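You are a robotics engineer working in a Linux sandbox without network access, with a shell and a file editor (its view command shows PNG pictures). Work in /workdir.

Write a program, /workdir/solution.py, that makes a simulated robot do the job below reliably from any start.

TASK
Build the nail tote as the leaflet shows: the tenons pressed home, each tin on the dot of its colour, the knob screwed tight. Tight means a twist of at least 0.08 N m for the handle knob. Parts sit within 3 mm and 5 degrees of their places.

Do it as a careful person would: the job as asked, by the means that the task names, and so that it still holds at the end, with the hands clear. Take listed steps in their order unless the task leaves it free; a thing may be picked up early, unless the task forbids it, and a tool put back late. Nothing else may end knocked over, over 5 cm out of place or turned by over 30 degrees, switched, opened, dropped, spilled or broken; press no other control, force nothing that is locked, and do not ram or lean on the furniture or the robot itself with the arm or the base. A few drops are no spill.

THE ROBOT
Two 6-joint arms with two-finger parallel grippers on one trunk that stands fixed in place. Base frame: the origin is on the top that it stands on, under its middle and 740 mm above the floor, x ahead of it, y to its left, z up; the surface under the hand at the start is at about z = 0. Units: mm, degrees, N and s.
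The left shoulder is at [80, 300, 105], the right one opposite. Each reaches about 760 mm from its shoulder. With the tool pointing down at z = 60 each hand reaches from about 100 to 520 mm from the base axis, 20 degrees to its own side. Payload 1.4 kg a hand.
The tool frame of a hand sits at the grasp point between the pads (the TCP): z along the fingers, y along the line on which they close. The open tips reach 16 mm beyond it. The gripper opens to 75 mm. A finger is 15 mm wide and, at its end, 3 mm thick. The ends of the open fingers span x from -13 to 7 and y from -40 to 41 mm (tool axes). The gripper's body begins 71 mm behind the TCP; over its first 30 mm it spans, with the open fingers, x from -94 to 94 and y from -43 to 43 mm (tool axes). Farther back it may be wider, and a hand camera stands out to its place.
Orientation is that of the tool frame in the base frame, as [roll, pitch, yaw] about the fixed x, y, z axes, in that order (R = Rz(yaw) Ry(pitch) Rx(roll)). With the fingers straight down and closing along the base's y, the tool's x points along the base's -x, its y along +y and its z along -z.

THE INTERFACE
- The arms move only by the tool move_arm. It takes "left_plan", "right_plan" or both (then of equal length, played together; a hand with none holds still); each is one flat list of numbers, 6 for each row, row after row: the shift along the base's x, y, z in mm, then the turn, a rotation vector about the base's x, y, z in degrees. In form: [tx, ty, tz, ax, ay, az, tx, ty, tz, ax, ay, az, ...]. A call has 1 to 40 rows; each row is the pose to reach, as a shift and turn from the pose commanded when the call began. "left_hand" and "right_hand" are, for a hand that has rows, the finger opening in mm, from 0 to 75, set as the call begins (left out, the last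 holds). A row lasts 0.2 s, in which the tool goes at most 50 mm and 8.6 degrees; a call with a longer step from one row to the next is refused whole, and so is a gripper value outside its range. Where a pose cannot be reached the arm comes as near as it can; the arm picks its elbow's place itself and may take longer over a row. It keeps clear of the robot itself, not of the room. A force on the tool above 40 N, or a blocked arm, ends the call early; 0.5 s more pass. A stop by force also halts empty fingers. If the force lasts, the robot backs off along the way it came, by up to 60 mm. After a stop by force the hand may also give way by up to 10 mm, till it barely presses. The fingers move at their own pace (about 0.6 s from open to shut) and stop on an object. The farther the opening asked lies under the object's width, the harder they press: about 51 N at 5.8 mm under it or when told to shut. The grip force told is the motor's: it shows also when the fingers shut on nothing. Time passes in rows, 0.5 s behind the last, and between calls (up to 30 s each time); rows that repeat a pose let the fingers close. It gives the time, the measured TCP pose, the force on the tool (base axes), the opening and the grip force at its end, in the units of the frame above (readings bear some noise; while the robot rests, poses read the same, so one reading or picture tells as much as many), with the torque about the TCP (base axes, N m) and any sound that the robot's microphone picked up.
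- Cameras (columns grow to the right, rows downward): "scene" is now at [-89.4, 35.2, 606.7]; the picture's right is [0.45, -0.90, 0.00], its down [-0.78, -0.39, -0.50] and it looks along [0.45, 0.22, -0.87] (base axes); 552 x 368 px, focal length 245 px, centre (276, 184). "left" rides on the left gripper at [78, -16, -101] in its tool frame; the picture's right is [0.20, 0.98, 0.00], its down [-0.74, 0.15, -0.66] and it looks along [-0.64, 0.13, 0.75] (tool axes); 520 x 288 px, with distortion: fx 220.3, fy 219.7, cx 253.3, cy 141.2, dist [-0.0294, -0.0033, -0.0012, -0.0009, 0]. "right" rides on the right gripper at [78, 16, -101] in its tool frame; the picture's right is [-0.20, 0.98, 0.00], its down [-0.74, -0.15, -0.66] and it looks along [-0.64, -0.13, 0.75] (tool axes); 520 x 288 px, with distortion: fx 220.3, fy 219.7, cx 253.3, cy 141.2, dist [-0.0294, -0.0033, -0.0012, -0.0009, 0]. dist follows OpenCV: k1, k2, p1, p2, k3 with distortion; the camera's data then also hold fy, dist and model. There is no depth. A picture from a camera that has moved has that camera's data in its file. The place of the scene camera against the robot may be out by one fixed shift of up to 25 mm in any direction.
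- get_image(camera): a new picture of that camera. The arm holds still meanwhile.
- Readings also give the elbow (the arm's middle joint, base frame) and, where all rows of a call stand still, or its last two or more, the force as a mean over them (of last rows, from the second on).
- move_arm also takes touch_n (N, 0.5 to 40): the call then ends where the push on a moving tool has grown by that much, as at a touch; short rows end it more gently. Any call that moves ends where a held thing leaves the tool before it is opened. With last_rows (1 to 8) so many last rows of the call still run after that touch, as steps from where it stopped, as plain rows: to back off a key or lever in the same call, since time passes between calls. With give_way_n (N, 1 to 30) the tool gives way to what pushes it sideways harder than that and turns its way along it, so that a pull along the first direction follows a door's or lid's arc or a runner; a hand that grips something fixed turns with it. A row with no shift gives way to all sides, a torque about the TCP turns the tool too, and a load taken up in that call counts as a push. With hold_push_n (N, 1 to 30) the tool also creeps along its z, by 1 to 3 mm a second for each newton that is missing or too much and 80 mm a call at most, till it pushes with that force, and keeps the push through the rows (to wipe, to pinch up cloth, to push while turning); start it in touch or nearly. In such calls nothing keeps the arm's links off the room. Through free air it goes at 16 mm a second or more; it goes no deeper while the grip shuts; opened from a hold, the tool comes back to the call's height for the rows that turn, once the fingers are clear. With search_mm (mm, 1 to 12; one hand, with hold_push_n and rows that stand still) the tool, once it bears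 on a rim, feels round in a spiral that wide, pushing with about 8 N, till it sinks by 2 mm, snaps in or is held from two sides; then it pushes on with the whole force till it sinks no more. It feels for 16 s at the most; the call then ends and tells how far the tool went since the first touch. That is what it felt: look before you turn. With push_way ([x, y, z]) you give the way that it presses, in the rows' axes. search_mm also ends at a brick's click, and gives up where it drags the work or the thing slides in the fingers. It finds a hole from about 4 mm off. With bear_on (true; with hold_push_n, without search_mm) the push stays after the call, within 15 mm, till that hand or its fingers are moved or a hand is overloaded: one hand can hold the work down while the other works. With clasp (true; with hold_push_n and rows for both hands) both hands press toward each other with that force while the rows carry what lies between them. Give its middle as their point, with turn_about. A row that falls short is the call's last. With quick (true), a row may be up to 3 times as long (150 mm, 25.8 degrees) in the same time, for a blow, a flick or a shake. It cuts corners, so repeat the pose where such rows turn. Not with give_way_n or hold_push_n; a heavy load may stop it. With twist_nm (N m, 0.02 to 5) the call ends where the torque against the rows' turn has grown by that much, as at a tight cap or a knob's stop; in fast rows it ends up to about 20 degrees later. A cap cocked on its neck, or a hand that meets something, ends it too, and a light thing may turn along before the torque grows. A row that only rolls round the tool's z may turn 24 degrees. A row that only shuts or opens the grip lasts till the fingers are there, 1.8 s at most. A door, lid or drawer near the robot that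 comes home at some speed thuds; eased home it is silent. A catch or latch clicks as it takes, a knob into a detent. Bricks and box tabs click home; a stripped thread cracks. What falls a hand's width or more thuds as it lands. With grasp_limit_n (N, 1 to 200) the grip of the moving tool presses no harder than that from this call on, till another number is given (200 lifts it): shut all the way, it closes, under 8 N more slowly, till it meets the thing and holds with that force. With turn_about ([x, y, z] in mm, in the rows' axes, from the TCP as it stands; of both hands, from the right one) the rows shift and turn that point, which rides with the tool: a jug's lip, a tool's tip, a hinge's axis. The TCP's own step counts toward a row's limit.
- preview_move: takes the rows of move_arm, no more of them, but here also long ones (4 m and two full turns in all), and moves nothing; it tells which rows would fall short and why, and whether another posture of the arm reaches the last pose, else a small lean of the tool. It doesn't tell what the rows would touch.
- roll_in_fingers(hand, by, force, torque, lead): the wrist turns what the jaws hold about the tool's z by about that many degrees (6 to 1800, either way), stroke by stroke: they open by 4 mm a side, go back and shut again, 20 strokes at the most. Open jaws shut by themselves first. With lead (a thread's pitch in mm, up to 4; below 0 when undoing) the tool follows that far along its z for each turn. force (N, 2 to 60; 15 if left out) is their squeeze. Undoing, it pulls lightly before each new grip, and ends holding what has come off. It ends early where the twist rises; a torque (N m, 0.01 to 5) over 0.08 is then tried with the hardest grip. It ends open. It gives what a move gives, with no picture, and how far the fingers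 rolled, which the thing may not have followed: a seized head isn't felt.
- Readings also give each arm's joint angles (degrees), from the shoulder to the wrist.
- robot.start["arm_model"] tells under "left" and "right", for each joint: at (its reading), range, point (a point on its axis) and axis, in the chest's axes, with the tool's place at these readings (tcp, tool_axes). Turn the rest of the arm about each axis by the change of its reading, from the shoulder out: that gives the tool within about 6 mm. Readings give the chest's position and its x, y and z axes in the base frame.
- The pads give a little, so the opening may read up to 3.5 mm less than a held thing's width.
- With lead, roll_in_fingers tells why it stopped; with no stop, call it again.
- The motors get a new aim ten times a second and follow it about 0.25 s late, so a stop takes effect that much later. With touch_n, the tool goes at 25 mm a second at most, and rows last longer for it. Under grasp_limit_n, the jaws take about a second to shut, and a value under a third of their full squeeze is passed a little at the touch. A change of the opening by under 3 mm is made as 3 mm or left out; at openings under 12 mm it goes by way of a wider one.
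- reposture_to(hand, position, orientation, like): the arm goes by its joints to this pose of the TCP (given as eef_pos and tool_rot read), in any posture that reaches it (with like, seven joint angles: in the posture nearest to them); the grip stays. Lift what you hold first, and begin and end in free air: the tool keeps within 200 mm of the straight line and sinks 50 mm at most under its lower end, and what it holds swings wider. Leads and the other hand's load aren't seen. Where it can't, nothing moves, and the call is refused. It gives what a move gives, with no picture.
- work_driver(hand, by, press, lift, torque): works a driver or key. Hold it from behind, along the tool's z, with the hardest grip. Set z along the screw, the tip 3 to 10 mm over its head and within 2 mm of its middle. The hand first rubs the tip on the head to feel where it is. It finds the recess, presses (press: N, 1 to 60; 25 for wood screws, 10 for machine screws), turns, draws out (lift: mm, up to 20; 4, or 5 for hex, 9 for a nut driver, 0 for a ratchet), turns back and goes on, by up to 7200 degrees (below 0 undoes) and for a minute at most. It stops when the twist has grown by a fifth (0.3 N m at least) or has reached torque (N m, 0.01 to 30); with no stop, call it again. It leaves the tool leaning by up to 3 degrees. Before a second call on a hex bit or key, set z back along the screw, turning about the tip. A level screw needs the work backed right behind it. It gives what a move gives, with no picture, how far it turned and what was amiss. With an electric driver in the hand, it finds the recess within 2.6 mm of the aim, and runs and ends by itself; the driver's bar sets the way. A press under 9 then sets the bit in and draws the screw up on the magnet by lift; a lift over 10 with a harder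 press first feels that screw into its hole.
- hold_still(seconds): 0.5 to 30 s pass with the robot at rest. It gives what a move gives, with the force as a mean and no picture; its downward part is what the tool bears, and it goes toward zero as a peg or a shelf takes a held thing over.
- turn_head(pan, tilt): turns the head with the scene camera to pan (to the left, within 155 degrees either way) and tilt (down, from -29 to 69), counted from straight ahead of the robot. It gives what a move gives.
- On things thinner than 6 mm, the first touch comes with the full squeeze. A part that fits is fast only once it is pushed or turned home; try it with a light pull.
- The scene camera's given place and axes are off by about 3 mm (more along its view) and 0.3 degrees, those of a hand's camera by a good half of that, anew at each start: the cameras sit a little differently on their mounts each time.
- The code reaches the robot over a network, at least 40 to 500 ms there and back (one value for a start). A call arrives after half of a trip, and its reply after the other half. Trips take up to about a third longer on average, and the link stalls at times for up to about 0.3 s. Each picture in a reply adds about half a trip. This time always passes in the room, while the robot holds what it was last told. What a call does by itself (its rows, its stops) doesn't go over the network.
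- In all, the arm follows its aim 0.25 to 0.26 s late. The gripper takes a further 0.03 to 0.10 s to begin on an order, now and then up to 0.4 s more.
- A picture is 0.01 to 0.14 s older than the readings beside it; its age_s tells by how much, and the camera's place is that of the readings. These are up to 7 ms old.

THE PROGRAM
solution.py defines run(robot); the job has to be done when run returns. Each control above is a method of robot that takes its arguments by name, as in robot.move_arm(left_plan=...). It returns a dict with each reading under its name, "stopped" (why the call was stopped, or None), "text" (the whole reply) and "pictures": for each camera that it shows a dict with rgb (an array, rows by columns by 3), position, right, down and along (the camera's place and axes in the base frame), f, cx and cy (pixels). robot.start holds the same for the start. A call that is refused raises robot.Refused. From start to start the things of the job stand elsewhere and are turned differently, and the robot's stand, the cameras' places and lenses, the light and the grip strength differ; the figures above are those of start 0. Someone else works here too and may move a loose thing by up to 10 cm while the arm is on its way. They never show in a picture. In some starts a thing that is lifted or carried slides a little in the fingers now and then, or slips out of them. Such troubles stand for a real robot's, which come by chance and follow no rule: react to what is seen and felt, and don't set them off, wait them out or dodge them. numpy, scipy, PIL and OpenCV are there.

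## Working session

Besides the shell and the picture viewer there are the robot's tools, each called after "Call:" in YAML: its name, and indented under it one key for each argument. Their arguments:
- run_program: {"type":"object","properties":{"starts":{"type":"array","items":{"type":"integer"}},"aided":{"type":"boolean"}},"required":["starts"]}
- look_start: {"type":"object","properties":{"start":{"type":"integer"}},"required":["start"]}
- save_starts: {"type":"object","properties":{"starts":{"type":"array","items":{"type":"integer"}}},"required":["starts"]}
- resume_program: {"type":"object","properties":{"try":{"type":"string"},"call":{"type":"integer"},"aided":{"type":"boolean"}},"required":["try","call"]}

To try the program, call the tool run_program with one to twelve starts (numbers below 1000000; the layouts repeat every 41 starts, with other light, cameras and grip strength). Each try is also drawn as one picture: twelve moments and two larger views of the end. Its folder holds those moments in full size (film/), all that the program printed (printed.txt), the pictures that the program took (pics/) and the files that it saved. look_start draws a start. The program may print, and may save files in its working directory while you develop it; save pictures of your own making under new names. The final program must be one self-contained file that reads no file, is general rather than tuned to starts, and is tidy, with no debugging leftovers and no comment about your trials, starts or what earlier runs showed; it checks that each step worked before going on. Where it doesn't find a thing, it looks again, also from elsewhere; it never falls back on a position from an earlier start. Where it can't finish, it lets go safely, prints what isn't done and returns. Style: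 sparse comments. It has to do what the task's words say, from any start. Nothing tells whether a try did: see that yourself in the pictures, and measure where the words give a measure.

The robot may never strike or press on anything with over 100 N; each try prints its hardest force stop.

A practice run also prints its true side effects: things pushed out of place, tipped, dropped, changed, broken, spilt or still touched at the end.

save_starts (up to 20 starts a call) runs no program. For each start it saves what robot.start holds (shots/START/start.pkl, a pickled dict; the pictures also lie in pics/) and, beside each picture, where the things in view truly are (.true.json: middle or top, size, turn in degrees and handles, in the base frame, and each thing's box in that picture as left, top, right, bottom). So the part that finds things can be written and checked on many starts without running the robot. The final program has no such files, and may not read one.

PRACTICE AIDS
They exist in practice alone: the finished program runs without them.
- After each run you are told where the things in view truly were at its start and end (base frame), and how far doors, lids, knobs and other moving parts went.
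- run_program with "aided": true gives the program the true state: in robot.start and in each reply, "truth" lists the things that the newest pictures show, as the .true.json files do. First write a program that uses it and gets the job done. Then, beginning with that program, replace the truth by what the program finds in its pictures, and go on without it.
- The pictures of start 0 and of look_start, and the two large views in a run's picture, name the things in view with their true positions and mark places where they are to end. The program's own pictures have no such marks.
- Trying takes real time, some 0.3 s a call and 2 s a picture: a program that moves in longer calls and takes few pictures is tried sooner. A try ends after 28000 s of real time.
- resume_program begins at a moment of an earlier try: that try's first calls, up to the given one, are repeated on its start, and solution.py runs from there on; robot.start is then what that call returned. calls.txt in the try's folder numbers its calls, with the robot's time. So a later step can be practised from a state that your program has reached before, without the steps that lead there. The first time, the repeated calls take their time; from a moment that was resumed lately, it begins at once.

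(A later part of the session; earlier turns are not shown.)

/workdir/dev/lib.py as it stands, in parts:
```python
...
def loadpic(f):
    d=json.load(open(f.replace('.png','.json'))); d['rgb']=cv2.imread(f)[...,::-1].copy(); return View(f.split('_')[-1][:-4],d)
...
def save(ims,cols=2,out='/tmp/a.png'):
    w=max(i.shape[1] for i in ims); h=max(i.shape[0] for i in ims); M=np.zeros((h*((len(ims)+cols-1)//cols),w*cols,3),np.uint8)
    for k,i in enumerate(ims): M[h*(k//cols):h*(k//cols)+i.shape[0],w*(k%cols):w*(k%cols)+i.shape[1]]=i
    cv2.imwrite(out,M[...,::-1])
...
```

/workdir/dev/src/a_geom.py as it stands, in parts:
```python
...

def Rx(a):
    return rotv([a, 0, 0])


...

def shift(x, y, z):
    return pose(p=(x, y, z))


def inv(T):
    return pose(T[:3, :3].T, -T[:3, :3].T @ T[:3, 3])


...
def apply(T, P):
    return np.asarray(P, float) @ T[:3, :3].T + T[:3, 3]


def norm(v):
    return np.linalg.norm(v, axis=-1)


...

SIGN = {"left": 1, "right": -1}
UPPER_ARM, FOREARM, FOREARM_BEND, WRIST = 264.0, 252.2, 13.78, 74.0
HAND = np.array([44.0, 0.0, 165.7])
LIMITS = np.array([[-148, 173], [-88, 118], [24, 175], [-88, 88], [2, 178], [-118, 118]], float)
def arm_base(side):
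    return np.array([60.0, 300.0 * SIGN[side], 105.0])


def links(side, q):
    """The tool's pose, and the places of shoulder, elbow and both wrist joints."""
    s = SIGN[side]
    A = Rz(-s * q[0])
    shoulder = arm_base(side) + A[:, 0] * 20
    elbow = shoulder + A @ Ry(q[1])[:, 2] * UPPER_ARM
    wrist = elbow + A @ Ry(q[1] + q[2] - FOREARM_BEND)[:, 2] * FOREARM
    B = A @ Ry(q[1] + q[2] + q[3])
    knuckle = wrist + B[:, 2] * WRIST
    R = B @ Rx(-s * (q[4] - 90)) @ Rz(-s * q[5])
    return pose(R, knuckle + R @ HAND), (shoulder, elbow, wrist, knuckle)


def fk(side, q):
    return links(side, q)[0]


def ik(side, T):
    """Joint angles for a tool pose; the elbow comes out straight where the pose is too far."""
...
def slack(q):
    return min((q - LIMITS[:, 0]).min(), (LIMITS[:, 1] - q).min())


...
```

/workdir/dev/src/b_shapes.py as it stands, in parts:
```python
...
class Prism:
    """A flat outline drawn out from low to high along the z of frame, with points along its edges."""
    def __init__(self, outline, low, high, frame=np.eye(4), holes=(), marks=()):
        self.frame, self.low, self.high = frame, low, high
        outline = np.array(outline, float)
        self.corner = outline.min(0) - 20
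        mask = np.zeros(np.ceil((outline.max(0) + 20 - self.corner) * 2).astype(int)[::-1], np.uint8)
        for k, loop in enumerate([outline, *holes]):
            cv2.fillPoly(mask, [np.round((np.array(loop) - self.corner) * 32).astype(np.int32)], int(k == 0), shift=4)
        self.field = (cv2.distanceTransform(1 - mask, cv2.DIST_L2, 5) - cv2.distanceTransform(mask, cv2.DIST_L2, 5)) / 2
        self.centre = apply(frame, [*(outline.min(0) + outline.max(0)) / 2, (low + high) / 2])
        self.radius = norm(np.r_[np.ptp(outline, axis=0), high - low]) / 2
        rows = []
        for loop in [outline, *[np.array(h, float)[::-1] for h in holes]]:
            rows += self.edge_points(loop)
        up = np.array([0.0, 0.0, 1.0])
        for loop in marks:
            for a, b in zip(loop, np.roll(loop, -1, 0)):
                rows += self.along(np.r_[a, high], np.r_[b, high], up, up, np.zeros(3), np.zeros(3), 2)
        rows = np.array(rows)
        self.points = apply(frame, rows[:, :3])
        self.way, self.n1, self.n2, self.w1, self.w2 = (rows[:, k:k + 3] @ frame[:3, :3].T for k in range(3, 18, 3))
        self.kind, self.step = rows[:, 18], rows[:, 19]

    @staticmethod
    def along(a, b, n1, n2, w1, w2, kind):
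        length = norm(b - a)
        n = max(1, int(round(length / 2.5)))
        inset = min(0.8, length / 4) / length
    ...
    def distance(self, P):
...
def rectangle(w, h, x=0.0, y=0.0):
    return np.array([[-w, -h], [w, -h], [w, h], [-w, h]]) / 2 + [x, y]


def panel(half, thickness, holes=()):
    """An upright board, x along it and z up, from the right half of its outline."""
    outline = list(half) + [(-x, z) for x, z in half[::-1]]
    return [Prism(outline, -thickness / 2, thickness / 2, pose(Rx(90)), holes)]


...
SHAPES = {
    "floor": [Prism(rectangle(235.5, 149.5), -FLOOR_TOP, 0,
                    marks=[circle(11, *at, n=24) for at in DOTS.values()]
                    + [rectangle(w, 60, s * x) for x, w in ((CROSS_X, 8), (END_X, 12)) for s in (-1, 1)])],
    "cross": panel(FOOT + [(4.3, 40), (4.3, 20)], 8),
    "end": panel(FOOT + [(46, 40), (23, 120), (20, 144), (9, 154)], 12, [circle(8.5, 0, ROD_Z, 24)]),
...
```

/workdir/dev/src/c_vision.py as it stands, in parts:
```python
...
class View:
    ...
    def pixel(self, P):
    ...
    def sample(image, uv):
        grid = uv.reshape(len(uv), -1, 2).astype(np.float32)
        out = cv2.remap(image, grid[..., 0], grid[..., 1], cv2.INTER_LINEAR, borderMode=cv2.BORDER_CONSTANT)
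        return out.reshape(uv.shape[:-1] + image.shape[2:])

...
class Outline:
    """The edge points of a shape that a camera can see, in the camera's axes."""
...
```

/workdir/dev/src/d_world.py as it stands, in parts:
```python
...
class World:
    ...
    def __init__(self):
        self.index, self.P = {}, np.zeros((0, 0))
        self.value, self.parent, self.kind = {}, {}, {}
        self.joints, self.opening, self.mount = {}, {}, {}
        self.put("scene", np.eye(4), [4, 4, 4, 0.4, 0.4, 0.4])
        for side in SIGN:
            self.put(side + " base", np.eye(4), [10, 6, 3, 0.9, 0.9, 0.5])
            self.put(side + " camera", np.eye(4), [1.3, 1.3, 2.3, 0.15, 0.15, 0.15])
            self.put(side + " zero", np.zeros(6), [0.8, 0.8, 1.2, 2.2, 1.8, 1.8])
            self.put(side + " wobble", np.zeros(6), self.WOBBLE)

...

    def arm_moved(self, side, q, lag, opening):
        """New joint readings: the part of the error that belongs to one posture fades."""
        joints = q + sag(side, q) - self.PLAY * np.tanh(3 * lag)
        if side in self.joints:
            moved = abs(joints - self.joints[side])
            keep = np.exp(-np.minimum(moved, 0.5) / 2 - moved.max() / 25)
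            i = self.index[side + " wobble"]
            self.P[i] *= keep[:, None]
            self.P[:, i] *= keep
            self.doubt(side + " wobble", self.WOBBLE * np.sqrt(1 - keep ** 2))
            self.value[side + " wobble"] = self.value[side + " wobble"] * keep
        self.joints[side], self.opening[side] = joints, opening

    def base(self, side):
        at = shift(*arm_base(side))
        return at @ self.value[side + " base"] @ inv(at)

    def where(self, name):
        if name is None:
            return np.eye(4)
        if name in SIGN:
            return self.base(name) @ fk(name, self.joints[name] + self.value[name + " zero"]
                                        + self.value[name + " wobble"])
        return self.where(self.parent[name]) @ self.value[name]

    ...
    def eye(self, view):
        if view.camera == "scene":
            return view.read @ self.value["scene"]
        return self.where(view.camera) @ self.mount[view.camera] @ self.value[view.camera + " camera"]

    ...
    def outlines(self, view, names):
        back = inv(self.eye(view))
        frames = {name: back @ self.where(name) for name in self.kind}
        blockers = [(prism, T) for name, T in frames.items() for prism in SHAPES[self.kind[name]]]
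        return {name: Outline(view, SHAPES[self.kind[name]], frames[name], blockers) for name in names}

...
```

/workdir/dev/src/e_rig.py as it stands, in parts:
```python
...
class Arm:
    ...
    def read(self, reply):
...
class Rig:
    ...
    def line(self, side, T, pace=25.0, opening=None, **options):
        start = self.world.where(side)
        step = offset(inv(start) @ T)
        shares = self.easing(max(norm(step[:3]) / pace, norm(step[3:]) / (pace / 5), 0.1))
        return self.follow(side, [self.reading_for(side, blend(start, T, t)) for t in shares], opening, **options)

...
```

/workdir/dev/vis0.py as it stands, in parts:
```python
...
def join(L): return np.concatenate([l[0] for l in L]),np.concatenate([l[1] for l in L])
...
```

```bash
cd /workdir/dev; cat src/e_rig.py dbg.py ex6.py lib.py
```

```text
# ---------------------------------------------------------------- moving the arms

class Trouble(Exception):
    """A step did not work."""


class Arm:
    """One arm's readings and its command. The joints stick: each trails its command by about BAND."""

    BAND = np.array([0.5, 1.25, 1.15, 0.9, 0.8, 0.85])

    def __init__(self, side):
        self.side, self.command, self.lost = side, None, True
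        self.band, self.bias = self.BAND.copy(), np.zeros(6)

    def read(self, reply):
        roll, pitch, yaw = reply[self.side + "_tool_rot"]
        self.pose = pose(Rz(yaw) @ Ry(pitch) @ Rx(roll), reply[self.side + "_eef_pos"])
        self.q = ik(self.side, self.pose)
        self.opening = float(reply[self.side + "_gripper_width"])
        self.force = np.array(reply[self.side + "_ft_force"], float)
        if self.command is None:
            self.command = self.pose

    @property
    def aim(self):
        return ik(self.side, self.command)

    def lead(self, path):
        """Joint commands that draw the joints along this path in spite of their friction."""
        at, aim, out = self.q.copy(), self.aim, []
        for q in path:
            moves = abs(q - at) > 0.1
            aim = np.where(moves, q + self.bias + self.band * np.sign(q - at), aim)
            at = np.where(moves, q, at)
            out.append(aim)
        return out

    def learn(self, way):
        """Adapts to the lag of the joints that have just been moving the given way."""
        miss = np.clip(self.aim - self.q - self.bias - self.band * way, -1, 1) * abs(way)
        self.bias += 0.15 * miss
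        self.band = np.clip(self.band + 0.1 * miss * way, 0.5 * self.BAND, 1.6 * self.BAND)


class Rig:
    """The robot as the job uses it: poses are true ones, as far as the filter knows them."""

    def __init__(self, robot):
        self.robot, self.world = robot, World()
        self.arms = {side: Arm(side) for side in SIGN}
        self.take(robot.start)

    def take(self, reply):
        self.reply = reply
        for side, arm in self.arms.items():
            arm.read(reply)
            self.world.arm_moved(side, arm.q, arm.aim - arm.q - arm.bias, arm.opening)
        return reply

    def view(self, camera, picture=None, masked=True):
        view = View(camera, picture or self.robot.get_image(camera=camera)["pictures"][camera])
        if camera in SIGN and camera not in self.world.mount:
            self.world.mount[camera] = inv(self.arms[camera].pose) @ view.read
        return self.world.prepare(view) if masked else view

    def send(self, side, aims, opening=None, **options):
        """Plays joint commands as rows, 40 to a call. Returns the last reply."""
        arm, poses = self.arms[side], []
        last = arm.command
        for q in aims:
            T = fk(side, np.clip(q, LIMITS[:, 0] + 0.7, LIMITS[:, 1] - 0.7))
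            step = offset(inv(last) @ T)
            n = int(max(norm(step[:3]) / 46, norm(step[3:]) / 8)) + 1
            poses += [blend(last, T, (k + 1) / n) for k in range(n)]
            last = T
        for first in range(0, len(poses), 40):
            chunk, start = poses[first:first + 40], arm.command
            rows = [np.r_[T[:3, 3] - start[:3, 3], vrot(T[:3, :3] @ start[:3, :3].T)] for T in chunk]
            call = {side + "_plan": [float(v) for v in np.ravel(rows)], **options}
            if opening is not None:
                call[side + "_hand"] = float(opening)
            reply = self.robot.move_arm(**call)
            arm.command = chunk[-1]
            if reply["stopped"] or "out of reach" in reply["text"] or "hold_push_n" in options:
                arm.command, arm.lost = None, True
            self.take(reply)
            if arm.lost:
                break
        return self.reply

    def anchor(self, side):
        """Sets the arm's command afresh where it stands in free air."""
        arm = self.arms[side]
        reply = self.robot.reposture_to(hand=side, position=list(self.reply[side + "_eef_pos"]),
                                        orientation=list(self.reply[side + "_tool_rot"]),
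                                        like=list(self.reply[side + "_joint angles"]))
        arm.command, arm.lost = arm.pose, False
        self.take(reply)

    def reading_for(self, side, T):
        arm, world = self.arms[side], self.world
        back = inv(world.base(side))
        q = arm.q + ik(side, back @ T) - ik(side, back @ world.where(side))
        return q - sag(side, q) + sag(side, arm.q)

    def follow(self, side, path, opening=None, **options):
        arm = self.arms[side]
        before = ([arm.q] + list(path))[max(0, len(path) - 3)]
        reply = self.send(side, arm.lead(path), opening, **options)
        if not arm.lost:
            arm.learn(np.sign(path[-1] - before) * (abs(path[-1] - before) > 0.5))
        return reply

    @staticmethod
    def easing(rows):
        """Shares of the way, row by row, for a move that starts and ends gently."""
        n = int(np.ceil(rows)) + (2 if rows > 1 else 0)
        speed = np.minimum(np.minimum(np.arange(n) + 1, n - np.arange(n) - 0.5) / 2.2, 1)
        return np.cumsum(speed) / speed.sum()

    def line(self, side, T, pace=25.0, opening=None, **options):
        start = self.world.where(side)
        step = offset(inv(start) @ T)
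        shares = self.easing(max(norm(step[:3]) / pace, norm(step[3:]) / (pace / 5), 0.1))
        return self.follow(side, [self.reading_for(side, blend(start, T, t)) for t in shares], opening, **options)

    def swing(self, side, T, pace=36.0, opening=None):
        start, goal = self.arms[side].q, self.reading_for(side, T)
        tools = [fk(side, start + (goal - start) * t) for t in np.linspace(0, 1, 9)]
        steps = np.array([offset(inv(a) @ b) for a, b in zip(tools, tools[1:])])
        shares = self.easing(8 * max(norm(steps[:, :3]).max() / pace, norm(steps[:, 3:]).max() / (pace / 5.5), 0.01))
        return self.follow(side, [start + (goal - start) * t for t in shares], opening)

    def miss(self, side, T, point=(0, 0, 0)):
        """How far a point of the tool, and the tool's turn, are from where they would be at pose T."""
        now = self.world.where(side)
        return np.r_[apply(T, point) - apply(now, point), vrot(T[:3, :3] @ now[:3, :3].T)]

    def settle(self, side, T, within=0.7, point=(0, 0, 0), weights=(1, 1, 0.4, 1, 1, 1), tries=5):
        """Closes the last millimetre, with as few joints as will do."""
        arm, weights = self.arms[side], np.array(weights, float)
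        for _ in range(tries):
            miss = self.miss(side, T, point) * weights
            if norm(miss) < within:
                return True
            J = jacobian(side, arm.q)
            J[:3] += np.radians(np.cross(J[3:].T, arm.pose[:3, :3] @ point)).T
            J *= weights[:, None]
            best = (np.inf, None)
            for free in itertools.product((False, True), repeat=6):
                free = np.array(free)
                step = np.zeros(6)
                step[free] = np.linalg.lstsq(J[:, free], miss, rcond=None)[0]
                cost = norm(J @ step - miss) ** 2 + (0.13 * norm(J.T[free])) @ (0.13 * norm(J.T[free]))
                best = min(best, (cost, step), key=lambda b: b[0])
            step, lag = best[1], arm.aim - arm.q - arm.bias
            way = np.sign(step)
            ahead = np.maximum(lag * way, arm.band) + abs(step) + World.PLAY * (1 - np.tanh(3 * lag * way))
            self.send(side, [np.where(step == 0, arm.aim, arm.q + arm.bias + way * ahead)] * 2)
        return norm(self.miss(side, T, point) * weights) < within

    def grip(self, side, opening, **options):
        self.send(side, [self.arms[side].aim] * 4, opening, **options)
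        return self.arms[side].opening


# ---- development helpers
import pickle, time
np.set_printoptions(precision=2,suppress=True,linewidth=200)
NPIC=[0]
def notes(r): return [l for l in r['text'].split('\n') if not l.startswith(('left_','right_','chest','head','clock','left joints','right joints'))]
def snap(rig,v,names,tag=''):
    w=rig.world; k=2; im=cv2.resize(v.rgb,None,fx=k,fy=k,interpolation=cv2.INTER_CUBIC)
    for o in w.outlines(v,names).values():
        for u in v.pixel(o.points): cv2.circle(im,(int((u[0]+.5)*k),int((u[1]+.5)*k)),0,(0,255,255),-1)
    NPIC[0]+=1
    cv2.imwrite('o%03d_%s_%s.jpg'%(NPIC[0],v.camera[0],tag),(im if v.camera=='scene' else im[::-1,::-1])[...,::-1],[1,93])
def see(rig,cam,names,tag=''):
    v=rig.view(cam); r=rig.world.observe(v,names); snap(rig,v,names,tag)
    print('  see',NPIC[0],cam,tag,' '.join('%s %.2f'%kv for kv in r.items())); return r
def keep(rig,name):
    pickle.dump((rig.world,rig.arms),open('/workdir/dev/state_%s.pkl'%name if False else 'state_%s.pkl'%name,'wb'))
def from_truth(w,truth,sig=.5):
    cnt={}
    for t in truth:
        n=t['name']; c=np.array(t['centre']); s=[sig,sig,.1,.1,.1,sig]
        def num(k): cnt[k]=cnt.get(k,0)+1; return '%s %d'%(k,cnt[k])
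        if n=='tote floor': w.put('floor',pose(Rz(t['yaw']),c+[0,0,7]),s,kind='floor')
        elif n=='long divider': w.put('long',pose(Rz(t['yaw']),c-[0,0,20]),[1,1,.3,2,.1,.5],kind='long')
        elif n=='tote side': w.put(num('side'),pose(Rz(t['yaw']),c-[0,0,20]),[1,1,.3,2,.1,.5],kind='side')
        elif n=='cross divider': w.put(num('cross'),pose(Rz(t['yaw']+90),c-[0,0,14]),[1,1,.3,2,.1,.5],kind='cross')
        elif n=='tote end': w.put(num('end'),pose(Rz(t['yaw']+90),c-[0,0,71]),[1,1,.3,2,.1,.5],kind='end')
        elif n=='handle rod': w.put('rod',pose(Rz(-90),c),[1,1,1,.1,.5,.5],kind='rod')
        elif n.endswith('tin'): w.put(n.split()[0],pose(p=c-[0,0,29]),s,kind='tin')
        elif n=='handle knob': w.put('knob',pose(p=c-[0,0,11]),s,kind='knob')
def aim_camera(rig,side,eye,target,row=60):
    w=rig.world; X=w.mount[side]; d=unit(np.array(target,float)-eye); ray=X[:3,:3]@unit(np.array([0,(row-141)/220,1])); best=None
    ax=np.cross(ray,d); R0=rotv(unit(ax)*np.degrees(np.arctan2(norm(ax),ray@d)))
    for a in range(0,360,3):
        R=rotv(d*a)@R0; T=pose(R,eye-R@X[:3,3]); sc=min(slack(ik(side,T)),8)-abs(R[2,1])*10+T[2,3]*.02
        if best is None or sc>best[0]: best=(sc,T)
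    return best[1]
def run(robot):
    rig=Rig(robot); w=rig.world; from_truth(w,robot.start['truth'])
    for s in SIGN:
        print(w.observe_fingers(rig.view(s,robot.start['pictures'][s],False)),offset(w.value[s+' camera']))
        rig.anchor(s); print(notes(rig.reply),rig.arms[s].aim-rig.arms[s].q)
    F=w.where('floor'); c=F[:3,3]
    rig.line('left',pose(down(0,10),[390,280,160]))
    for p,y,t in (([40,40,120],0,0),([20,-10,100],-60,-0),([-30,60,110],10,10)):
        rig.swing('left',pose(down(y,t),c+p)); see(rig,'left',['floor','long','side 1','side 2','cross 1','cross 2'])
    rig.line('right',pose(down(0,15),[390,-280,170]))
    for e in ([-60,-260,200],[40,-250,170]):
        rig.swing('right',aim_camera(rig,'right',c+e,c+[0,0,20])); see(rig,'right',['floor','cross 1','end 1'])
    G=pose(down(),[18,0,34])
    T=w.where('cross 1')@G
    rig.swing('left',shift(0,0,45)@T,opening=24); rig.settle('left',shift(0,0,45)@T,1.5); see(rig,'left',['floor','cross 1','cross 2'],'above')
    T=w.where('cross 1')@G; rig.line('left',T,12); print('miss',rig.miss('left',T)); rig.settle('left',T); print('miss',rig.miss('left',T))
    print(rig.grip('left',0)); w.doubt('cross 1',[.3,1,.2,2,.1,1]); see(rig,'left',['floor','cross 1','cross 2'],'gripped')
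    w.hang('cross 1','left',[.5,.5,.5,1,.5,.5]); print('in hand',offset(G@w.value['cross 1']))
    rig.line('left',shift(0,0,60)@T,15)
    S=pose(Rz(90),[-CROSS_X,0,0])
    def goal(h): return w.where('floor')@shift(0,0,h)@S@inv(w.value['cross 1'])
    def rel(): return offset(inv(w.where('floor')@S)@w.where('cross 1'))
    rig.line('left',goal(60)); 
    rig.line('left',goal(20),12)
    for k in range(2):
        see(rig,'left',['floor','cross 1'],'hover'); print(rel(),w.spread('cross 1','floor')); see(rig,'right',['floor','cross 1'],'hover'); print(rel(),w.spread('cross 1','floor'),'in hand',offset(G@w.value['cross 1']))
        tip=apply(w.value['cross 1'],[0,0,-12])
        for i in range(4):
            ok=rig.settle('left',goal(16-k*2),.5,tip,tries=1); print(ok,rel(),rig.arms['left'].aim-rig.arms['left'].q)
    print('band',rig.arms['left'].band,rig.arms['left'].bias)
    see(rig,'left',['floor','cross 1'],'hover'); print(rel())
    arm=rig.arms['left']; q0=arm.q.copy(); P0=w.where('left')
    for d in (3,6,10,15,20,30,40,50):
        r=rig.follow('left',[rig.reading_for('left',shift(0,0,-d)@P0)]*2)
        print(d,rel(),'F',arm.force,r['left_ft_torque'],arm.aim-arm.q,r['stopped'],notes(r))
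        if d in(10,30,50): see(rig,'right',['floor','cross 1'],'push'); see(rig,'left',['floor','cross 1'],'push'); print(rel())
        if arm.lost: break
import glob,os,pickle,json,time
_d=os.path.dirname(os.path.abspath(__file__))
exec(compile(''.join(open(f).read() for f in sorted(glob.glob(_d+'/src/*.py'))),'all.py','exec'))
np.set_printoptions(precision=2,suppress=True,linewidth=200)
def loadpic(f):
    d=json.load(open(f.replace('.png','.json'))); d['rgb']=cv2.imread(f)[...,::-1].copy(); return View(f.split('_')[-1][:-4],d)
def overlay(w,v,names,k=2,mask=True):
    im=cv2.resize(v.rgb,None,fx=k,fy=k,interpolation=cv2.INTER_CUBIC)
    if mask:
        for c in cv2.findContours(cv2.resize(v.free,None,fx=k,fy=k,interpolation=0),cv2.RETR_LIST,cv2.CHAIN_APPROX_NONE)[0]: cv2.polylines(im,[c],True,(255,0,255))
    for o in w.outlines(v,names).values():
        for u in v.pixel(o.points): cv2.circle(im,(int((u[0]+.5)*k),int((u[1]+.5)*k)),1 if k>2 else 0,(0,255,255),-1)
    return im if v.camera=='scene' else im[::-1,::-1]
def save(ims,cols=2,out='/tmp/a.png'):
    w=max(i.shape[1] for i in ims); h=max(i.shape[0] for i in ims); M=np.zeros((h*((len(ims)+cols-1)//cols),w*cols,3),np.uint8)
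    for k,i in enumerate(ims): M[h*(k//cols):h*(k//cols)+i.shape[0],w*(k%cols):w*(k%cols)+i.shape[1]]=i
    cv2.imwrite(out,M[...,::-1])
def readpose(d,side):
    r,p,y=d[side+'_tool_rot']; return pose(Rz(y)@Ry(p)@Rx(r),d[side+'_eef_pos'])
def from_truth(w,truth,sig=.5):
    cnt={}
    for t in truth:
        n=t['name']; c=np.array(t['centre']); s=[sig,sig,.1,.1,.1,sig]
        def num(k): cnt[k]=cnt.get(k,0)+1; return '%s %d'%(k,cnt[k])
        if n=='tote floor': w.put('floor',pose(Rz(t['yaw']),c+[0,0,7]),s,kind='floor')
        elif n=='long divider': w.put('long',pose(Rz(t['yaw']),c-[0,0,20]),s,kind='long')
        elif n=='tote side': w.put(num('side'),pose(Rz(t['yaw']),c-[0,0,20]),s,kind='side')
        elif n=='cross divider': w.put(num('cross'),pose(Rz(t['yaw']+90),c-[0,0,14]),s,kind='cross')
        elif n=='tote end': w.put(num('end'),pose(Rz(t['yaw']+90),c-[0,0,71]),s,kind='end')
        elif n=='handle rod': w.put('rod',pose(Rz(-90),c),[1,1,1,.1,.5,.5],kind='rod')
        elif n.endswith('tin'): w.put(n.split()[0],pose(p=c-[0,0,29]),s,kind='tin')
        elif n=='handle knob': w.put('knob',pose(p=c-[0,0,11]),s,kind='knob')
```

```bash
cd /workdir; ls; ls runs runs/009* shots/0 shots/0/pics; cat shots/0/pics/000_scene.true.json | head -c 3500
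```

```text
dev
pics
runs
shots
solution.py
start0
runs:
002_start1
004_start1
005_start1
006_start1
007_start1
008_start10
008_start3
009_start3

runs/009_start3:
calls.txt
film
film.png
o001_l_.jpg
o002_l_.jpg
o003_l_.jpg
o004_r_.jpg
o005_r_.jpg
o006_l_above.jpg
o007_l_gripped.jpg
o008_l_hover.jpg
o009_r_hover.jpg
o010_l_hover.jpg
o011_r_hover.jpg
o012_l_hover.jpg
o013_r_push.jpg
o014_l_push.jpg
o015_r_push.jpg
o016_l_push.jpg
o017_r_push.jpg
o018_l_push.jpg
pics
printed.txt
solution.py

shots/0:
pics
start.pkl

shots/0/pics:
000_left.json
000_left.png
000_left.true.json
000_right.json
000_right.png
000_right.true.json
000_scene.json
000_scene.png
000_scene.true.json
{"time_s": 0.0, "things": [{"name": "tote floor", "centre": [210.0, 120.0, 7.0], "size": [236.0, 150.0, 14.0], "yaw": -90.0, "tilt": 0, "foot_top_z": [0.0, 14.0], "box": [249, 160, 348, 239]}, {"name": "long divider", "centre": [335.0, 90.0, 24.0], "size": [178.0, 8.0, 40.0], "yaw": -90.0, "tilt": 0, "foot_top_z": [4.0, 44.0], "box": [297, 148, 358, 179]}, {"name": "tote side", "centre": [375.0, 90.0, 24.0], "size": [230.0, 8.0, 40.0], "yaw": -90.0, "tilt": 0, "foot_top_z": [4.0, 44.0], "box": [295, 135, 371, 172]}, {"name": "tote side", "centre": [415.0, 90.0, 24.0], "size": [230.0, 8.0, 40.0], "yaw": -90.0, "tilt": 0, "foot_top_z": [4.0, 44.0], "box": [300, 127, 374, 162]}, {"name": "red nail tin", "centre": [83.0, 18.0, 29.0], "size": [41.0, 41.0, 58.0], "yaw": 103.0, "tilt": 0, "foot_top_z": [0.0, 58.0], "box": [308, 240, 328, 263]}, {"name": "yellow nail tin", "centre": [91.0, 168.0, 29.0], "size": [41.0, 41.0, 58.0], "yaw": -138.0, "tilt": 0, "foot_top_z": [0.0, 58.0], "box": [255, 211, 272, 234]}, {"name": "blue nail tin", "centre": [350.0, -83.0, 29.0], "size": [41.0, 41.0, 58.0], "yaw": 155.0, "tilt":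 0, "foot_top_z": [0.0, 58.0], "box": [376, 170, 399, 192]}, {"name": "white nail tin", "centre": [211.0, -56.0, 29.0], "size": [41.0, 41.0, 58.0], "yaw": 26.0, "tilt": 0, "foot_top_z": [0.0, 58.0], "box": [352, 207, 375, 230]}, {"name": "black nail tin", "centre": [86.0, -154.0, 29.0], "size": [41.0, 41.0, 58.0], "yaw": -18.0, "tilt": 0, "foot_top_z": [0.0, 58.0], "box": [376, 273, 405, 296]}, {"name": "orange nail tin", "centre": [215.0, -147.0, 29.0], "size": [41.0, 41.0, 58.0], "yaw": 33.0, "tilt": 0, "foot_top_z": [0.0, 58.0], "box": [387, 222, 414, 245]}, {"name": "handle rod", "centre": [359.0, 340.0, 22.0], "size": [26.0, 26.0, 226.0], "yaw": 0.0, "tilt": 90, "foot_top_z": [8.0, 36.0], "box": [228, 116, 287, 143]}, {"name": "cross divider", "centre": [210.0, 297.0, 30.0], "size": [8.0, 144.0, 52.0], "yaw": -90.0, "tilt": 0, "foot_top_z": [4.0, 56.0], "box": [230, 144, 256, 191]}, {"name": "cross divider", "centre": [210.0, 339.0, 30.0], "size": [8.0, 144.0, 52.0], "yaw": -90.0, "tilt": 0, "foot_top_z": [4.0, 56.0], "box": [226, 139, 244, 171]}, {"name": "tote end", "centre": [210.0, 381.0, 87.0], "size": [12.0, 144.0, 166.0], "yaw": -90.0, "tilt": 0, "foot_top_z": [4.0, 170.0], "box": [226, 134, 233, 152]}, {"name": "tote end", "centre": [210.0, 423.0, 87.0], "size": [12.0, 144.0, 166.0], "yaw": -90.0, "tilt": 0, "foot_top_z": [4.0, 170.0], "box": [187, 116, 195, 173]}, {"name": "handle knob", "centre": [209.0, -220.0, 11.0], "size": [28.0, 28.0, 22.0], "yaw": -140.0, "tilt": 0, "foot_top_z": [0.0, 22.0], "box": [417, 245, 432, 257]}]}
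```

View /workdir/start0/pics/000_scene.png

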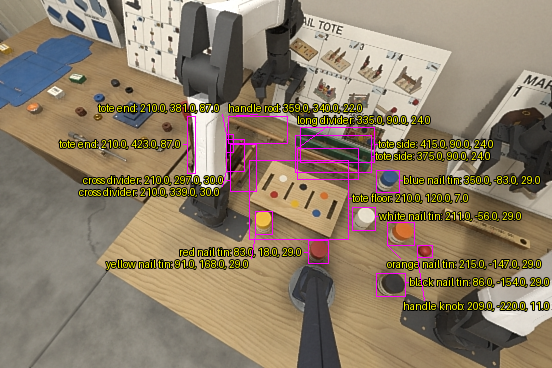

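```bash
cd /workdir; cat dev/mont.py dev/plot.py; python3 dev/mont.py /tmp/a.png 2 0.75 runs/009_start3/o009_r_hover.jpg runs/009_start3/o010_l_hover.jpg runs/009_start3/o005_r_.jpg runs/009_start3/o006_l_above.jpg; ls runs/009_start3/film | head -20
```

```text
import sys
from PIL import Image, ImageDraw
# usage: mont.py out cols scale [rot] files...
out,cols,scale=sys.argv[1],int(sys.argv[2]),float(sys.argv[3]); fs=sys.argv[4:]
rot=fs[0]=='rot'
if rot: fs=fs[1:]
ims=[]
for f in fs:
    im=Image.open(f).convert('RGB')
    if rot and 'scene' not in f: im=im.rotate(180)
    im=im.resize((int(im.width*scale),int(im.height*scale)),Image.LANCZOS)
    ImageDraw.Draw(im).text((3,3),f.split('/')[-1],fill=(255,0,255)); ims.append(im)
w=max(i.width for i in ims); h=max(i.height for i in ims)
M=Image.new('RGB',(w*cols,h*((len(ims)+cols-1)//cols)))
for i,im in enumerate(ims): M.paste(im,(w*(i%cols),h*(i//cols)))
M.save(out)
import cv2,numpy as np
def plot(panels,cols,out='/tmp/a.png',w=420,h=260):
    rows=(len(panels)+cols-1)//cols; M=np.full((rows*h,cols*w,3),255,np.uint8)
    C=[(200,0,0),(0,0,220),(0,150,0),(150,0,150),(0,150,150),(0,0,0)]
    for i,(title,curves) in enumerate(panels):
        ox,oy=w*(i%cols),h*(i//cols)
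        X=np.concatenate([c[0] for c in curves]);Y=np.concatenate([c[1] for c in curves])
        x0,x1,y0,y1=X.min(),X.max()+1e-6,Y.min(),Y.max()+1e-6
        f=lambda x,y:(int(ox+45+(x-x0)/(x1-x0)*(w-55)),int(oy+h-20-(y-y0)/(y1-y0)*(h-40)))
        for t in np.linspace(0,1,5):
            y=y0+t*(y1-y0); cv2.line(M,f(x0,y),f(x1,y),(225,225,225)); cv2.putText(M,'%.2f'%y,(ox,f(x0,y)[1]+4),0,.35,(0,0,0))
            x=x0+t*(x1-x0); cv2.putText(M,'%.1f'%x,(f(x,y0)[0]-12,oy+h-5),0,.35,(0,0,0))
        for k,c in enumerate(curves):
            P=[f(a,b) for a,b in zip(c[0],c[1])]
            if len(c)<3:
                for a,b in zip(P,P[1:]): cv2.line(M,a,b,C[k%6],1,cv2.LINE_AA)
            for a in P: cv2.circle(M,a,2,C[k%6],-1)
        cv2.putText(M,title,(ox+50,oy+13),0,.45,(0,0,0))
    cv2.imwrite(out,M)
00_0s.png
01_6s.png
02_14s.png
03_20s.png
04_25s.png
05_30s.png
06_37s.png
07_43s.png
08_48s.png
09_54s.png
10_59s.png
11_60s.png
```

View /tmp/a.png

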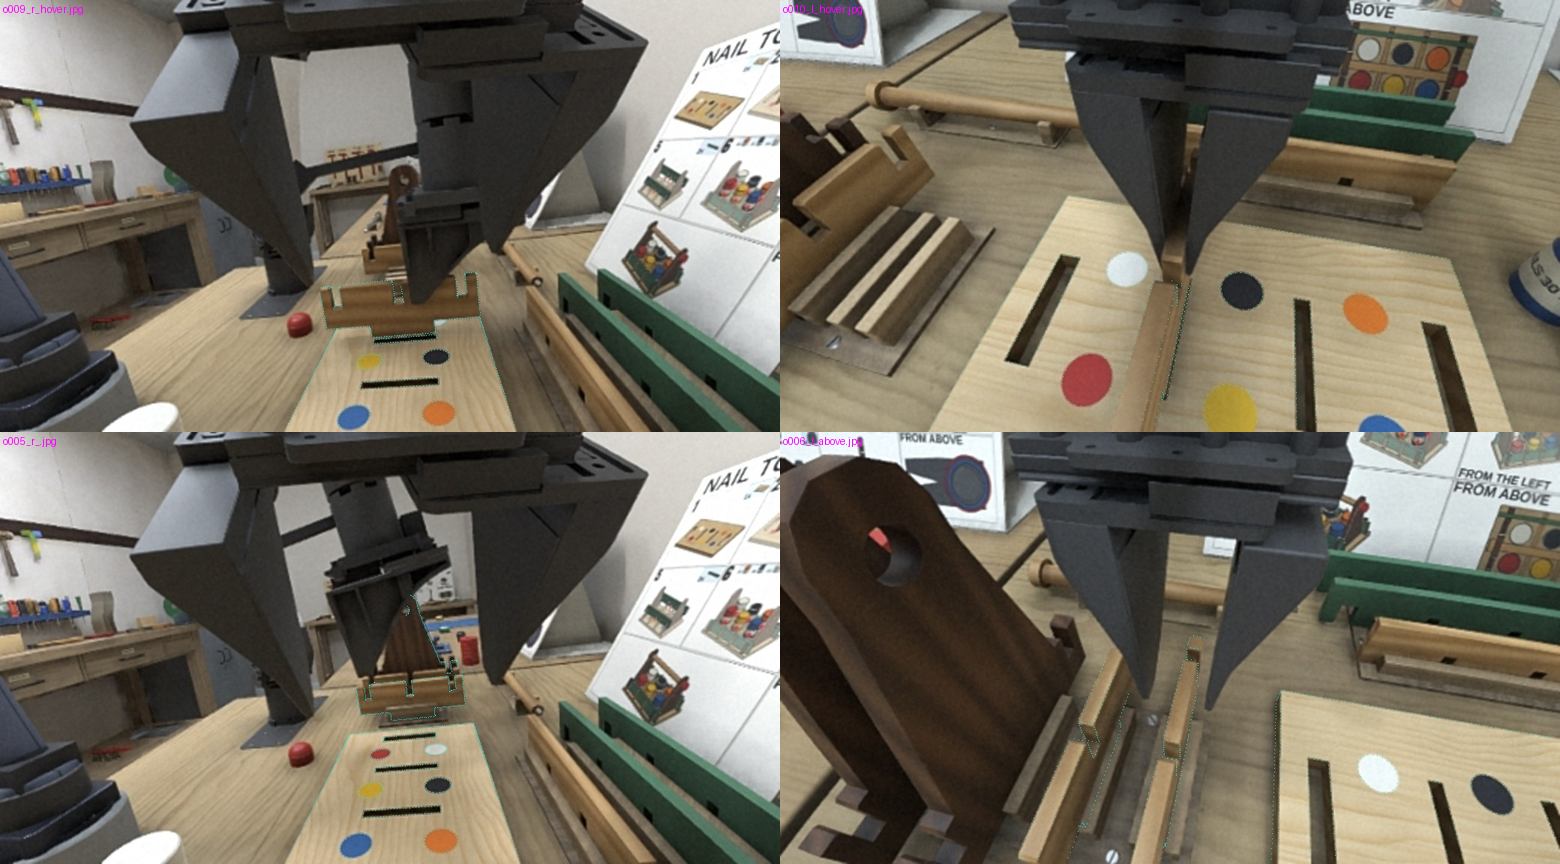

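```bash
cd /workdir/dev; python3 - <<'E'
import re
p='src/a_geom.py'; s=open(p).read()
a=s.index('def Rx(a):'); b=s.index('def shift(')
s=s[:a]+'''def about(axis, angle):
    a, i, j = np.radians(angle), (axis + 1) % 3, (axis + 2) % 3
    R = np.zeros(np.shape(a) + (3, 3))
    R[..., axis, axis] = 1
    R[..., i, i] = R[..., j, j] = np.cos(a)
    R[..., j, i] = np.sin(a)
    R[..., i, j] = -R[..., j, i]
    return R


def Rx(a):
    return about(0, a)


def Ry(a):
    return about(1, a)


def Rz(a):
    return about(2, a)


def pose(R=np.eye(3), p=(0, 0, 0)):
    T = np.zeros(R.shape[:-2] + (4, 4))
    T[..., :3, :3], T[..., :3, 3], T[..., 3, 3] = R, p, 1
    return T


'''+s[b:]
a=s.index('def links('); b=s.index('def fk(')
s=s[:a]+'''def links(side, q):
    """The tool's pose, and the places of shoulder, elbow and both wrist joints."""
    s, q = SIGN[side], np.moveaxis(q, -1, 0)
    A = Rz(-s * q[0])
    shoulder = arm_base(side) + A[..., 0] * 20
    elbow = shoulder + (A @ Ry(q[1]))[..., 2] * UPPER_ARM
    wrist = elbow + (A @ Ry(q[1] + q[2] - FOREARM_BEND))[..., 2] * FOREARM
    B = A @ Ry(q[1] + q[2] + q[3])
    knuckle = wrist + B[..., 2] * WRIST
    R = B @ Rx(-s * (q[4] - 90)) @ Rz(-s * q[5])
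    return pose(R, knuckle + R @ HAND), (shoulder, elbow, wrist, knuckle)


'''+s[b:]
s=s.replace('''    return min((q - LIMITS[:, 0]).min(), (LIMITS[:, 1] - q).min())''','''    """Degrees left to the nearest joint limit; a nearly straight elbow counts for less."""
    return np.minimum((q - LIMITS[:, 0]) * [1, 1, 0.4, 1, 1, 1], LIMITS[:, 1] - q).min(-1)''')
open(p,'w').write(s)
p='src/b_shapes.py'; s=open(p).read()
s=s.replace('''        self.kind, self.step = rows[:, 18], rows[:, 19]
''','''        self.kind, self.step = rows[:, 18], rows[:, 19]
        box = np.array([[*outline.min(0), low], [*outline.max(0), high]])
        self.corners = apply(frame, list(itertools.product(*box.T)))
        grid = apply(frame, list(itertools.product(*(np.linspace(a, b, int((b - a) / 18) + 2) for a, b in box.T))))
        self.bulk = np.r_[grid[self.distance(grid) < 1], self.points[::len(self.points) // 40 + 1]]
''')
s=s.replace('''def panel(''','''def block(length, width, low, high):
    return Prism(rectangle(length, width), low, high)


def panel(''')
s+='''RACKS = {"cross": block(100, 40, -16, 4), "end": block(100, 44, -16, 4), "long": block(130, 40, -4, 16),
         "side": block(160, 40, -4, 16), "rod": block(150, 36, -22, -8)}
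'''
open(p,'w').write(s)
p='src/d_world.py'; s=open(p).read()
s=s.replace('''        self.joints, self.opening, self.mount = {}, {}, {}
''','''        self.joints, self.opening, self.mount, self.fixtures = {}, {}, {}, {}
''')
s=s.replace('''        return {name: Outline(''','''        blockers += [(prism, back @ T) for prism, T in self.fixtures.values()]
        return {name: Outline(''')
s=s.replace('''    def arm_moved(''','''    def load(self, side):
        return next((name for name in self.kind if self.parent[name] == side), None)

    def arm_moved(''')
open(p,'w').write(s)
E
git init -q . 2>/dev/null; mv src/e_rig.py src/f_rig.py
cat > src/e_room.py <<'E'
# ---------------------------------------------------------------- keeping clear

def hand_balls(side, opening):
    """Balls (x, y, z, radius) that fill a hand, in its tool frame."""
    balls = []
    for z in (14.5, 9, 2, -6, -15, -26, -39, -53):
        r = np.interp(-z, [-16, 4, 16, 38, 60], [3, 6, 9, 18, 26]) / 2
        back = np.interp(-z, [-14, 20, 62], [-9, -37, -90])
        for x in np.linspace(back + r, 6.5 - r, 4):
            balls += [[x, s * (opening / 2 + r), z, r] for s in (-1, 1)]
    wide = max(43, opening / 2 + 14) - 8
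    balls += [[x, y * wide, z, 8] for x in np.linspace(-86, 0, 5) for y in (-1, -0.5, 0, 0.5, 1) for z in (-71, -93)]
    balls += [[-44, 0, z, 31] for z in (-115, -140)]
    lens = np.array([80, -16 * SIGN[side], -104])
    balls += [[*((1 - t) * np.array([-15, 0, -116]) + t * lens - [0, 0, 6 * t]), 7] for t in np.linspace(0, 0.85, 7)]
    return np.array(balls + [[*lens, 20]], float)


class Room:
    """The free space around one arm and what it holds, with everything else as it stands now."""

    MAST = np.array([[0, 0, 20, 62], [0, 0, 70, 58], [-5, 0, 140, 45], [-20, 0, 210, 40], [-35, 0, 280, 40],
                     [-50, 0, 350, 40], [-65, 0, 420, 40], [-80, 0, 500, 60], [-90, 0, 600, 90]], float)
    FAR = 40.0

    def __init__(self, world, side, opening=None, without=(), loaded=True):
        self.side, self.base = side, world.base(side)
        self.hand = hand_balls(side, world.opening[side] if opening is None else opening)
        load = world.load(side)
        if load and loaded:
            bulk = np.concatenate([prism.bulk for prism in SHAPES[world.kind[load]]])
            self.hand = np.r_[self.hand, np.c_[apply(world.value[load], bulk), np.zeros(len(bulk))]]
        self.solids = []
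        for name in set(world.kind) - {load, *without}:
            self.add(SHAPES[world.kind[name]], world.where(name))
        for name in set(world.fixtures) - set(without):
            self.add([world.fixtures[name][0]], world.fixtures[name][1])
        other = OTHER[side]
        hand = hand_balls(other, world.opening[other])
        hand = np.r_[hand[hand[:, 3] > 10], hand[::5] + [0, 0, 0, 8]]
        points, radii = self.balls(other, world.base(other), hand, ik(other, inv(world.base(other)) @ world.where(other)))
        feet = [[*arm_base(s)[:2], z, 52] for s in SIGN for z in (20, 80)]
        self.robot = np.r_[np.c_[points, radii + 8], self.MAST, feet]

    def add(self, shape, T):
        for prism in shape:
            corners = apply(T, prism.corners)
            self.solids.append((prism, inv(T), corners.min(0) - self.FAR, corners.max(0) + self.FAR))

    @staticmethod
    def balls(side, base, hand, q):
        T, (shoulder, elbow, wrist, knuckle) = links(side, q)
        limbs = [elbow + (shoulder - elbow) * t for t in (0, 0.25, 0.5)]
        limbs += [wrist + (elbow - wrist) * t for t in (0, 0.2, 0.4, 0.6, 0.8)] + [knuckle]
        points = np.concatenate([hand[:, :3] @ np.swapaxes(T[..., :3, :3], -1, -2) + T[..., None, :3, 3],
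                                 np.stack(limbs, -2)], -2)
        return apply(base, points), np.r_[hand[:, 3], [45, 40, 40, 45, 36, 36, 36, 40, 50]]

    def clearance(self, q, table=True):
        """The least gap to anything, for each set of true joint angles."""
        points, radii = self.balls(self.side, self.base, self.hand, q)
        shape, P = points.shape[:-1], points.reshape(-1, 3)
        radii = np.broadcast_to(radii, shape).ravel()
        gap = np.minimum(P[:, 2] - radii, self.FAR) if table else np.full(len(P), self.FAR)
        x, y, z = np.ascontiguousarray(P.T)
        for prism, back, low, high in self.solids:
            i = np.flatnonzero(z - radii < high[2])
            i = i[(x[i] + radii[i] > low[0]) & (x[i] - radii[i] < high[0])]
            i = i[(y[i] + radii[i] > low[1]) & (y[i] - radii[i] < high[1])]
            if len(i):
                gap[i] = np.minimum(gap[i], prism.distance(apply(back, P[i])) - radii[i])
        gap = gap.reshape(shape)
        few = np.flatnonzero((np.arange(shape[-1]) % 3 == 0) | (radii[:shape[-1]] > 10))
        A, B = points[..., few, :], self.robot[:, :3]
        apart = np.sqrt(np.maximum((A * A).sum(-1)[..., None] + (B * B).sum(1) - 2 * A @ B.T, 0))
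        return np.minimum(gap.min(-1), (apart - self.robot[:, 3] - radii[few, None]).min((-1, -2)))

    def joints(self, T):
        return ik(self.side, inv(self.base) @ T)

    def route(self, start, goal, margin=22.0):
        """A smooth path between two postures, bent away from whatever is near, and its least spare gap."""
        t = np.linspace(0, 1, 26)[:, None]
        t = t * t * (3 - 2 * t) * 0.4 + t * 0.6
        bends = np.c_[3 * t * (1 - t) ** 2, 3 * t * t * (1 - t)]
        straight, ends = start + (goal - start) * t, self.clearance(np.array([start, goal]))
        room = min(2.0, slack(start), slack(goal))

        def judge(pulls):
            Q = straight + bends @ pulls
            tools = fk(self.side, Q)[..., :3, 3]
            steps = norm(np.diff(tools, axis=1))
            wanted = np.minimum(ends[0] + 0.2 * norm(tools - tools[:, :1]), ends[1] + 0.2 * norm(tools - tools[:, -1:]))
            gaps = self.clearance(Q)
            short = np.maximum(np.minimum(wanted, margin) - gaps, 0) + 5 * np.maximum(room - slack(Q), 0)
            length = steps.sum(1) + 2 * norm(np.diff(Q, axis=1)).sum(1)
            return length + 12 * short.sum(1) + 60 * short.max(1), short.max(1), gaps.min(1)

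        random = np.random.default_rng(0)
        best = np.zeros((2, 6))
        cost, short, gap = (v[0] for v in judge(best[None]))
        for k in range(40):
            if short < 1 + k / 6:
                break
            size = np.array([22, 25, 22, 28, 18, 25]) * random.choice([0.15, 0.4, 1.0], (20, 1, 1))
            pulls = best * (k > 2) + size * (random.normal(size=(20, 2, 6)) + random.normal(size=(20, 1, 6)))
            results = judge(pulls)
            i = results[0].argmin()
            if results[0][i] < cost:
                best, (cost, short, gap) = pulls[i], (v[i] for v in results)
        return straight + bends @ best, gap - min(*ends, 10)


E
sed -i 's/^SIGN = {"left": 1, "right": -1}/SIGN, OTHER = {"left": 1, "right": -1}, {"left": "right", "right": "left"}/' src/a_geom.py
cat > k4.py <<'E'
from lib import *
st=pickle.load(open('../shots/3/start.pkl','rb')); print(st.keys())
import glob
rows=[]
for n in range(30):
    th={}
    for f in glob.glob(f'../shots/{n}/pics/*.true.json'):
        for t in json.load(open(f))['things']: th[(t['name'],tuple(t['centre']))]=t
    d={}
    for (nm,c),t in th.items(): d.setdefault(nm,[]).append(t)
    L=d['long divider'][0]['centre']; F=d['tote floor'][0]
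    print(n,'K',(int(L[0]-125),int(L[1])),'F',[int(v) for v in F['centre'][:2]],int(F['yaw']),' '.join('%s(%d,%d)'%(k[:2],*v[0]['centre'][:2]) for k,v in d.items() if 'tin' in k or 'knob' in k),len(th))
E
python3 k4.py
```

```text
dict_keys(['stopped', 'text', 'clock', 'left_eef_pos', 'left_tool_rot', 'left_ft_force', 'left_ft_torque', 'left_gripper_width', 'left_grip_force', 'left_joint angles', 'left_elbow', 'right_eef_pos', 'right_tool_rot', 'right_ft_force', 'right_ft_torque', 'right_gripper_width', 'right_grip_force', 'right_joint angles', 'right_elbow', 'chest position', 'chest axes', 'head pan, tilt', 'pictures', 'arm_model'])
0 K (210, 90) F [210, 120] -90 re(83,18) ye(91,168) bl(350,-83) wh(211,-56) bl(86,-154) or(215,-147) ha(209,-220) 16
1 K (310, 90) F [322, 139] -94 re(455,-103) ye(385,-62) bl(452,-193) wh(230,-38) bl(89,41) or(301,-96) ha(123,161) 16
2 K (210, 140) F [207, 190] -88 re(87,1) ye(280,9) bl(196,-186) wh(200,-28) bl(398,-127) or(320,-151) ha(206,34) 16
3 K (260, 40) F [260, 70] -90 re(400,-234) ye(264,-120) bl(329,-109) wh(126,-45) bl(329,-195) or(171,-226) ha(134,156) 16
4 K (310, 40) F [213, 55] -17 re(384,156) ye(404,-141) bl(537,-195) wh(231,-214) bl(441,-213) or(306,-213) ha(233,-95) 16
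5 K (310, -10) F [316, 14] -88 re(256,-164) ye(252,-256) bl(482,-299) wh(127,42) bl(177,-294) or(72,-110) ha(396,-200) 16
6 K (310, 140) F [324, 159] -91 re(250,-69) ye(115,12) bl(139,-145) wh(37,127) bl(376,-67) or(577,-92) ha(398,-127) 16
7 K (310, 140) F [257, 167] -112 re(403,-86) ye(290,-99) bl(533,-122) wh(378,-15) bl(280,-181) or(64,97) ha(186,-11) 16
8 K (310, 40) F [254, 69] -33 re(428,-101) ye(410,-202) bl(487,-245) wh(344,-103) bl(235,-154) or(157,-191) ha(343,-214) 16
9 K (310, 140) F [255, 212] 176 re(322,13) ye(212,55) bl(121,58) wh(490,-157) bl(374,-199) or(363,-95) ha(412,13) 16
10 K (260, 90) F [249, 142] -85 re(258,-47) ye(244,-268) bl(92,-52) wh(65,86) bl(185,-103) or(507,-154) ha(108,155) 16
11 K (310, 40) F [231, 85] 162 re(165,-297) ye(285,-174) bl(508,-272) wh(133,-94) bl(323,-322) or(454,-184) ha(207,-66) 16
12 K (260, 140) F [265, 190] -95 re(115,105) ye(144,-6) bl(138,-185) wh(300,11) bl(398,-80) or(210,-34) ha(221,-144) 16
13 K (310, 40) F [220, 87] 147 re(466,-166) ye(189,-277) bl(260,-268) wh(488,-273) bl(374,-230) or(272,-185) ha(129,-113) 16
14 K (310, 140) F [260, 211] 6 re(75,108) ye(284,-37) bl(427,-101) wh(318,-111) bl(415,7) or(169,-103) ha(315,-185) 16
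15 K (310, 240) F [250, 284] 0 re(316,128) ye(452,45) bl(378,-95) wh(74,66) bl(237,120) or(292,31) ha(11,190) 16
16 K (310, 140) F [307, 186] -98 re(487,-111) ye(116,120) bl(152,44) wh(366,6) bl(305,-61) or(188,-79) ha(140,-162) 16
17 K (260, 90) F [195, 103] 168 re(240,-227) ye(84,-62) bl(494,-159) wh(101,-181) bl(354,-51) or(263,-141) ha(397,-198) 16
18 K (310, 140) F [264, 201] -13 re(440,-103) ye(543,-94) bl(128,30) wh(375,-46) bl(221,-142) or(268,-30) ha(305,58) 16
19 K (260, 140) F [264, 139] -96 re(443,-23) ye(12,-95) bl(214,-76) wh(411,-98) bl(544,-87) or(169,-146) ha(118,99) 16
20 K (260, 90) F [262, 134] -94 re(194,-40) ye(591,-152) bl(317,-49) wh(413,-151) bl(55,111) or(4,-119) ha(215,-217) 16
21 K (260, 40) F [274, 71] -83 re(490,-231) ye(112,71) bl(405,-179) wh(181,-118) bl(328,-128) or(206,-199) ha(139,-25) 16
22 K (260, -10) F [194, 54] 13 re(172,-235) ye(305,-326) bl(477,-246) wh(238,-132) bl(375,-206) or(135,-99) ha(272,-206) 16
23 K (260, 90) F [253, 123] -80 re(331,-175) ye(89,155) bl(444,-234) wh(120,18) bl(279,-43) or(333,-262) ha(350,-41) 16
24 K (260, 40) F [179, 100] 3 re(508,-219) ye(128,-63) bl(212,-47) wh(319,-87) bl(212,-287) or(371,-164) ha(140,-130) 16
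25 K (310, 240) F [310, 270] -90 re(466,75) ye(160,348) bl(272,68) wh(359,75) bl(351,-89) or(142,153) ha(38,172) 16
26 K (310, 140) F [312, 145] -90 re(500,-93) ye(337,-55) bl(169,-6) wh(127,182) bl(421,-23) or(358,-140) ha(241,-107) 16
27 K (310, 240) F [240, 275] -94 re(502,-28) ye(223,93) bl(435,10) wh(370,107) bl(76,107) or(239,-44) ha(409,-53) 16
28 K (310, 40) F [199, 79] -163 re(331,-88) ye(364,-329) bl(259,-110) wh(304,-184) bl(507,-250) or(153,-266) ha(79,-80) 16
29 K (260, 90) F [260, 130] -99 re(338,-168) ye(421,-143) bl(93,-71) wh(300,-60) bl(87,-158) or(84,78) ha(184,-54) 16
```

```bash
cd /workdir/dev; cat > k5.py <<'E'
from lib import *
ims=[]
for n in (0,3,5,11,15,20,22,25):
    v=loadpic(f'../shots/{n}/pics/000_scene.png')
    X,Y=np.meshgrid(np.arange(900,-150,-2.6),np.arange(520,-520,-2.6)+0,indexing='ij'); Y=Y*1.0+0
    P=apply(inv(v.read),np.stack([X,Y,0*X],-1)); im=v.sample(v.rgb,v.pixel(P)).copy()
    for x in range(0,900,200): cv2.line(im,(0,int((900-x)/2.6)),(400,int((900-x)/2.6)),(0,255,255),1); cv2.putText(im,str(x),(0,int((900-x)/2.6)),0,.4,(255,0,255))
    for y in (-400,-200,0,200,400): cv2.line(im,(int((520-y)/2.6),0),(int((520-y)/2.6),404),(0,255,255),1)
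    cv2.putText(im,str(n),(5,15),0,.6,(255,0,0),2); ims.append(im)
save(ims,4)
E
python3 k5.py
```

```text
(no output)
```

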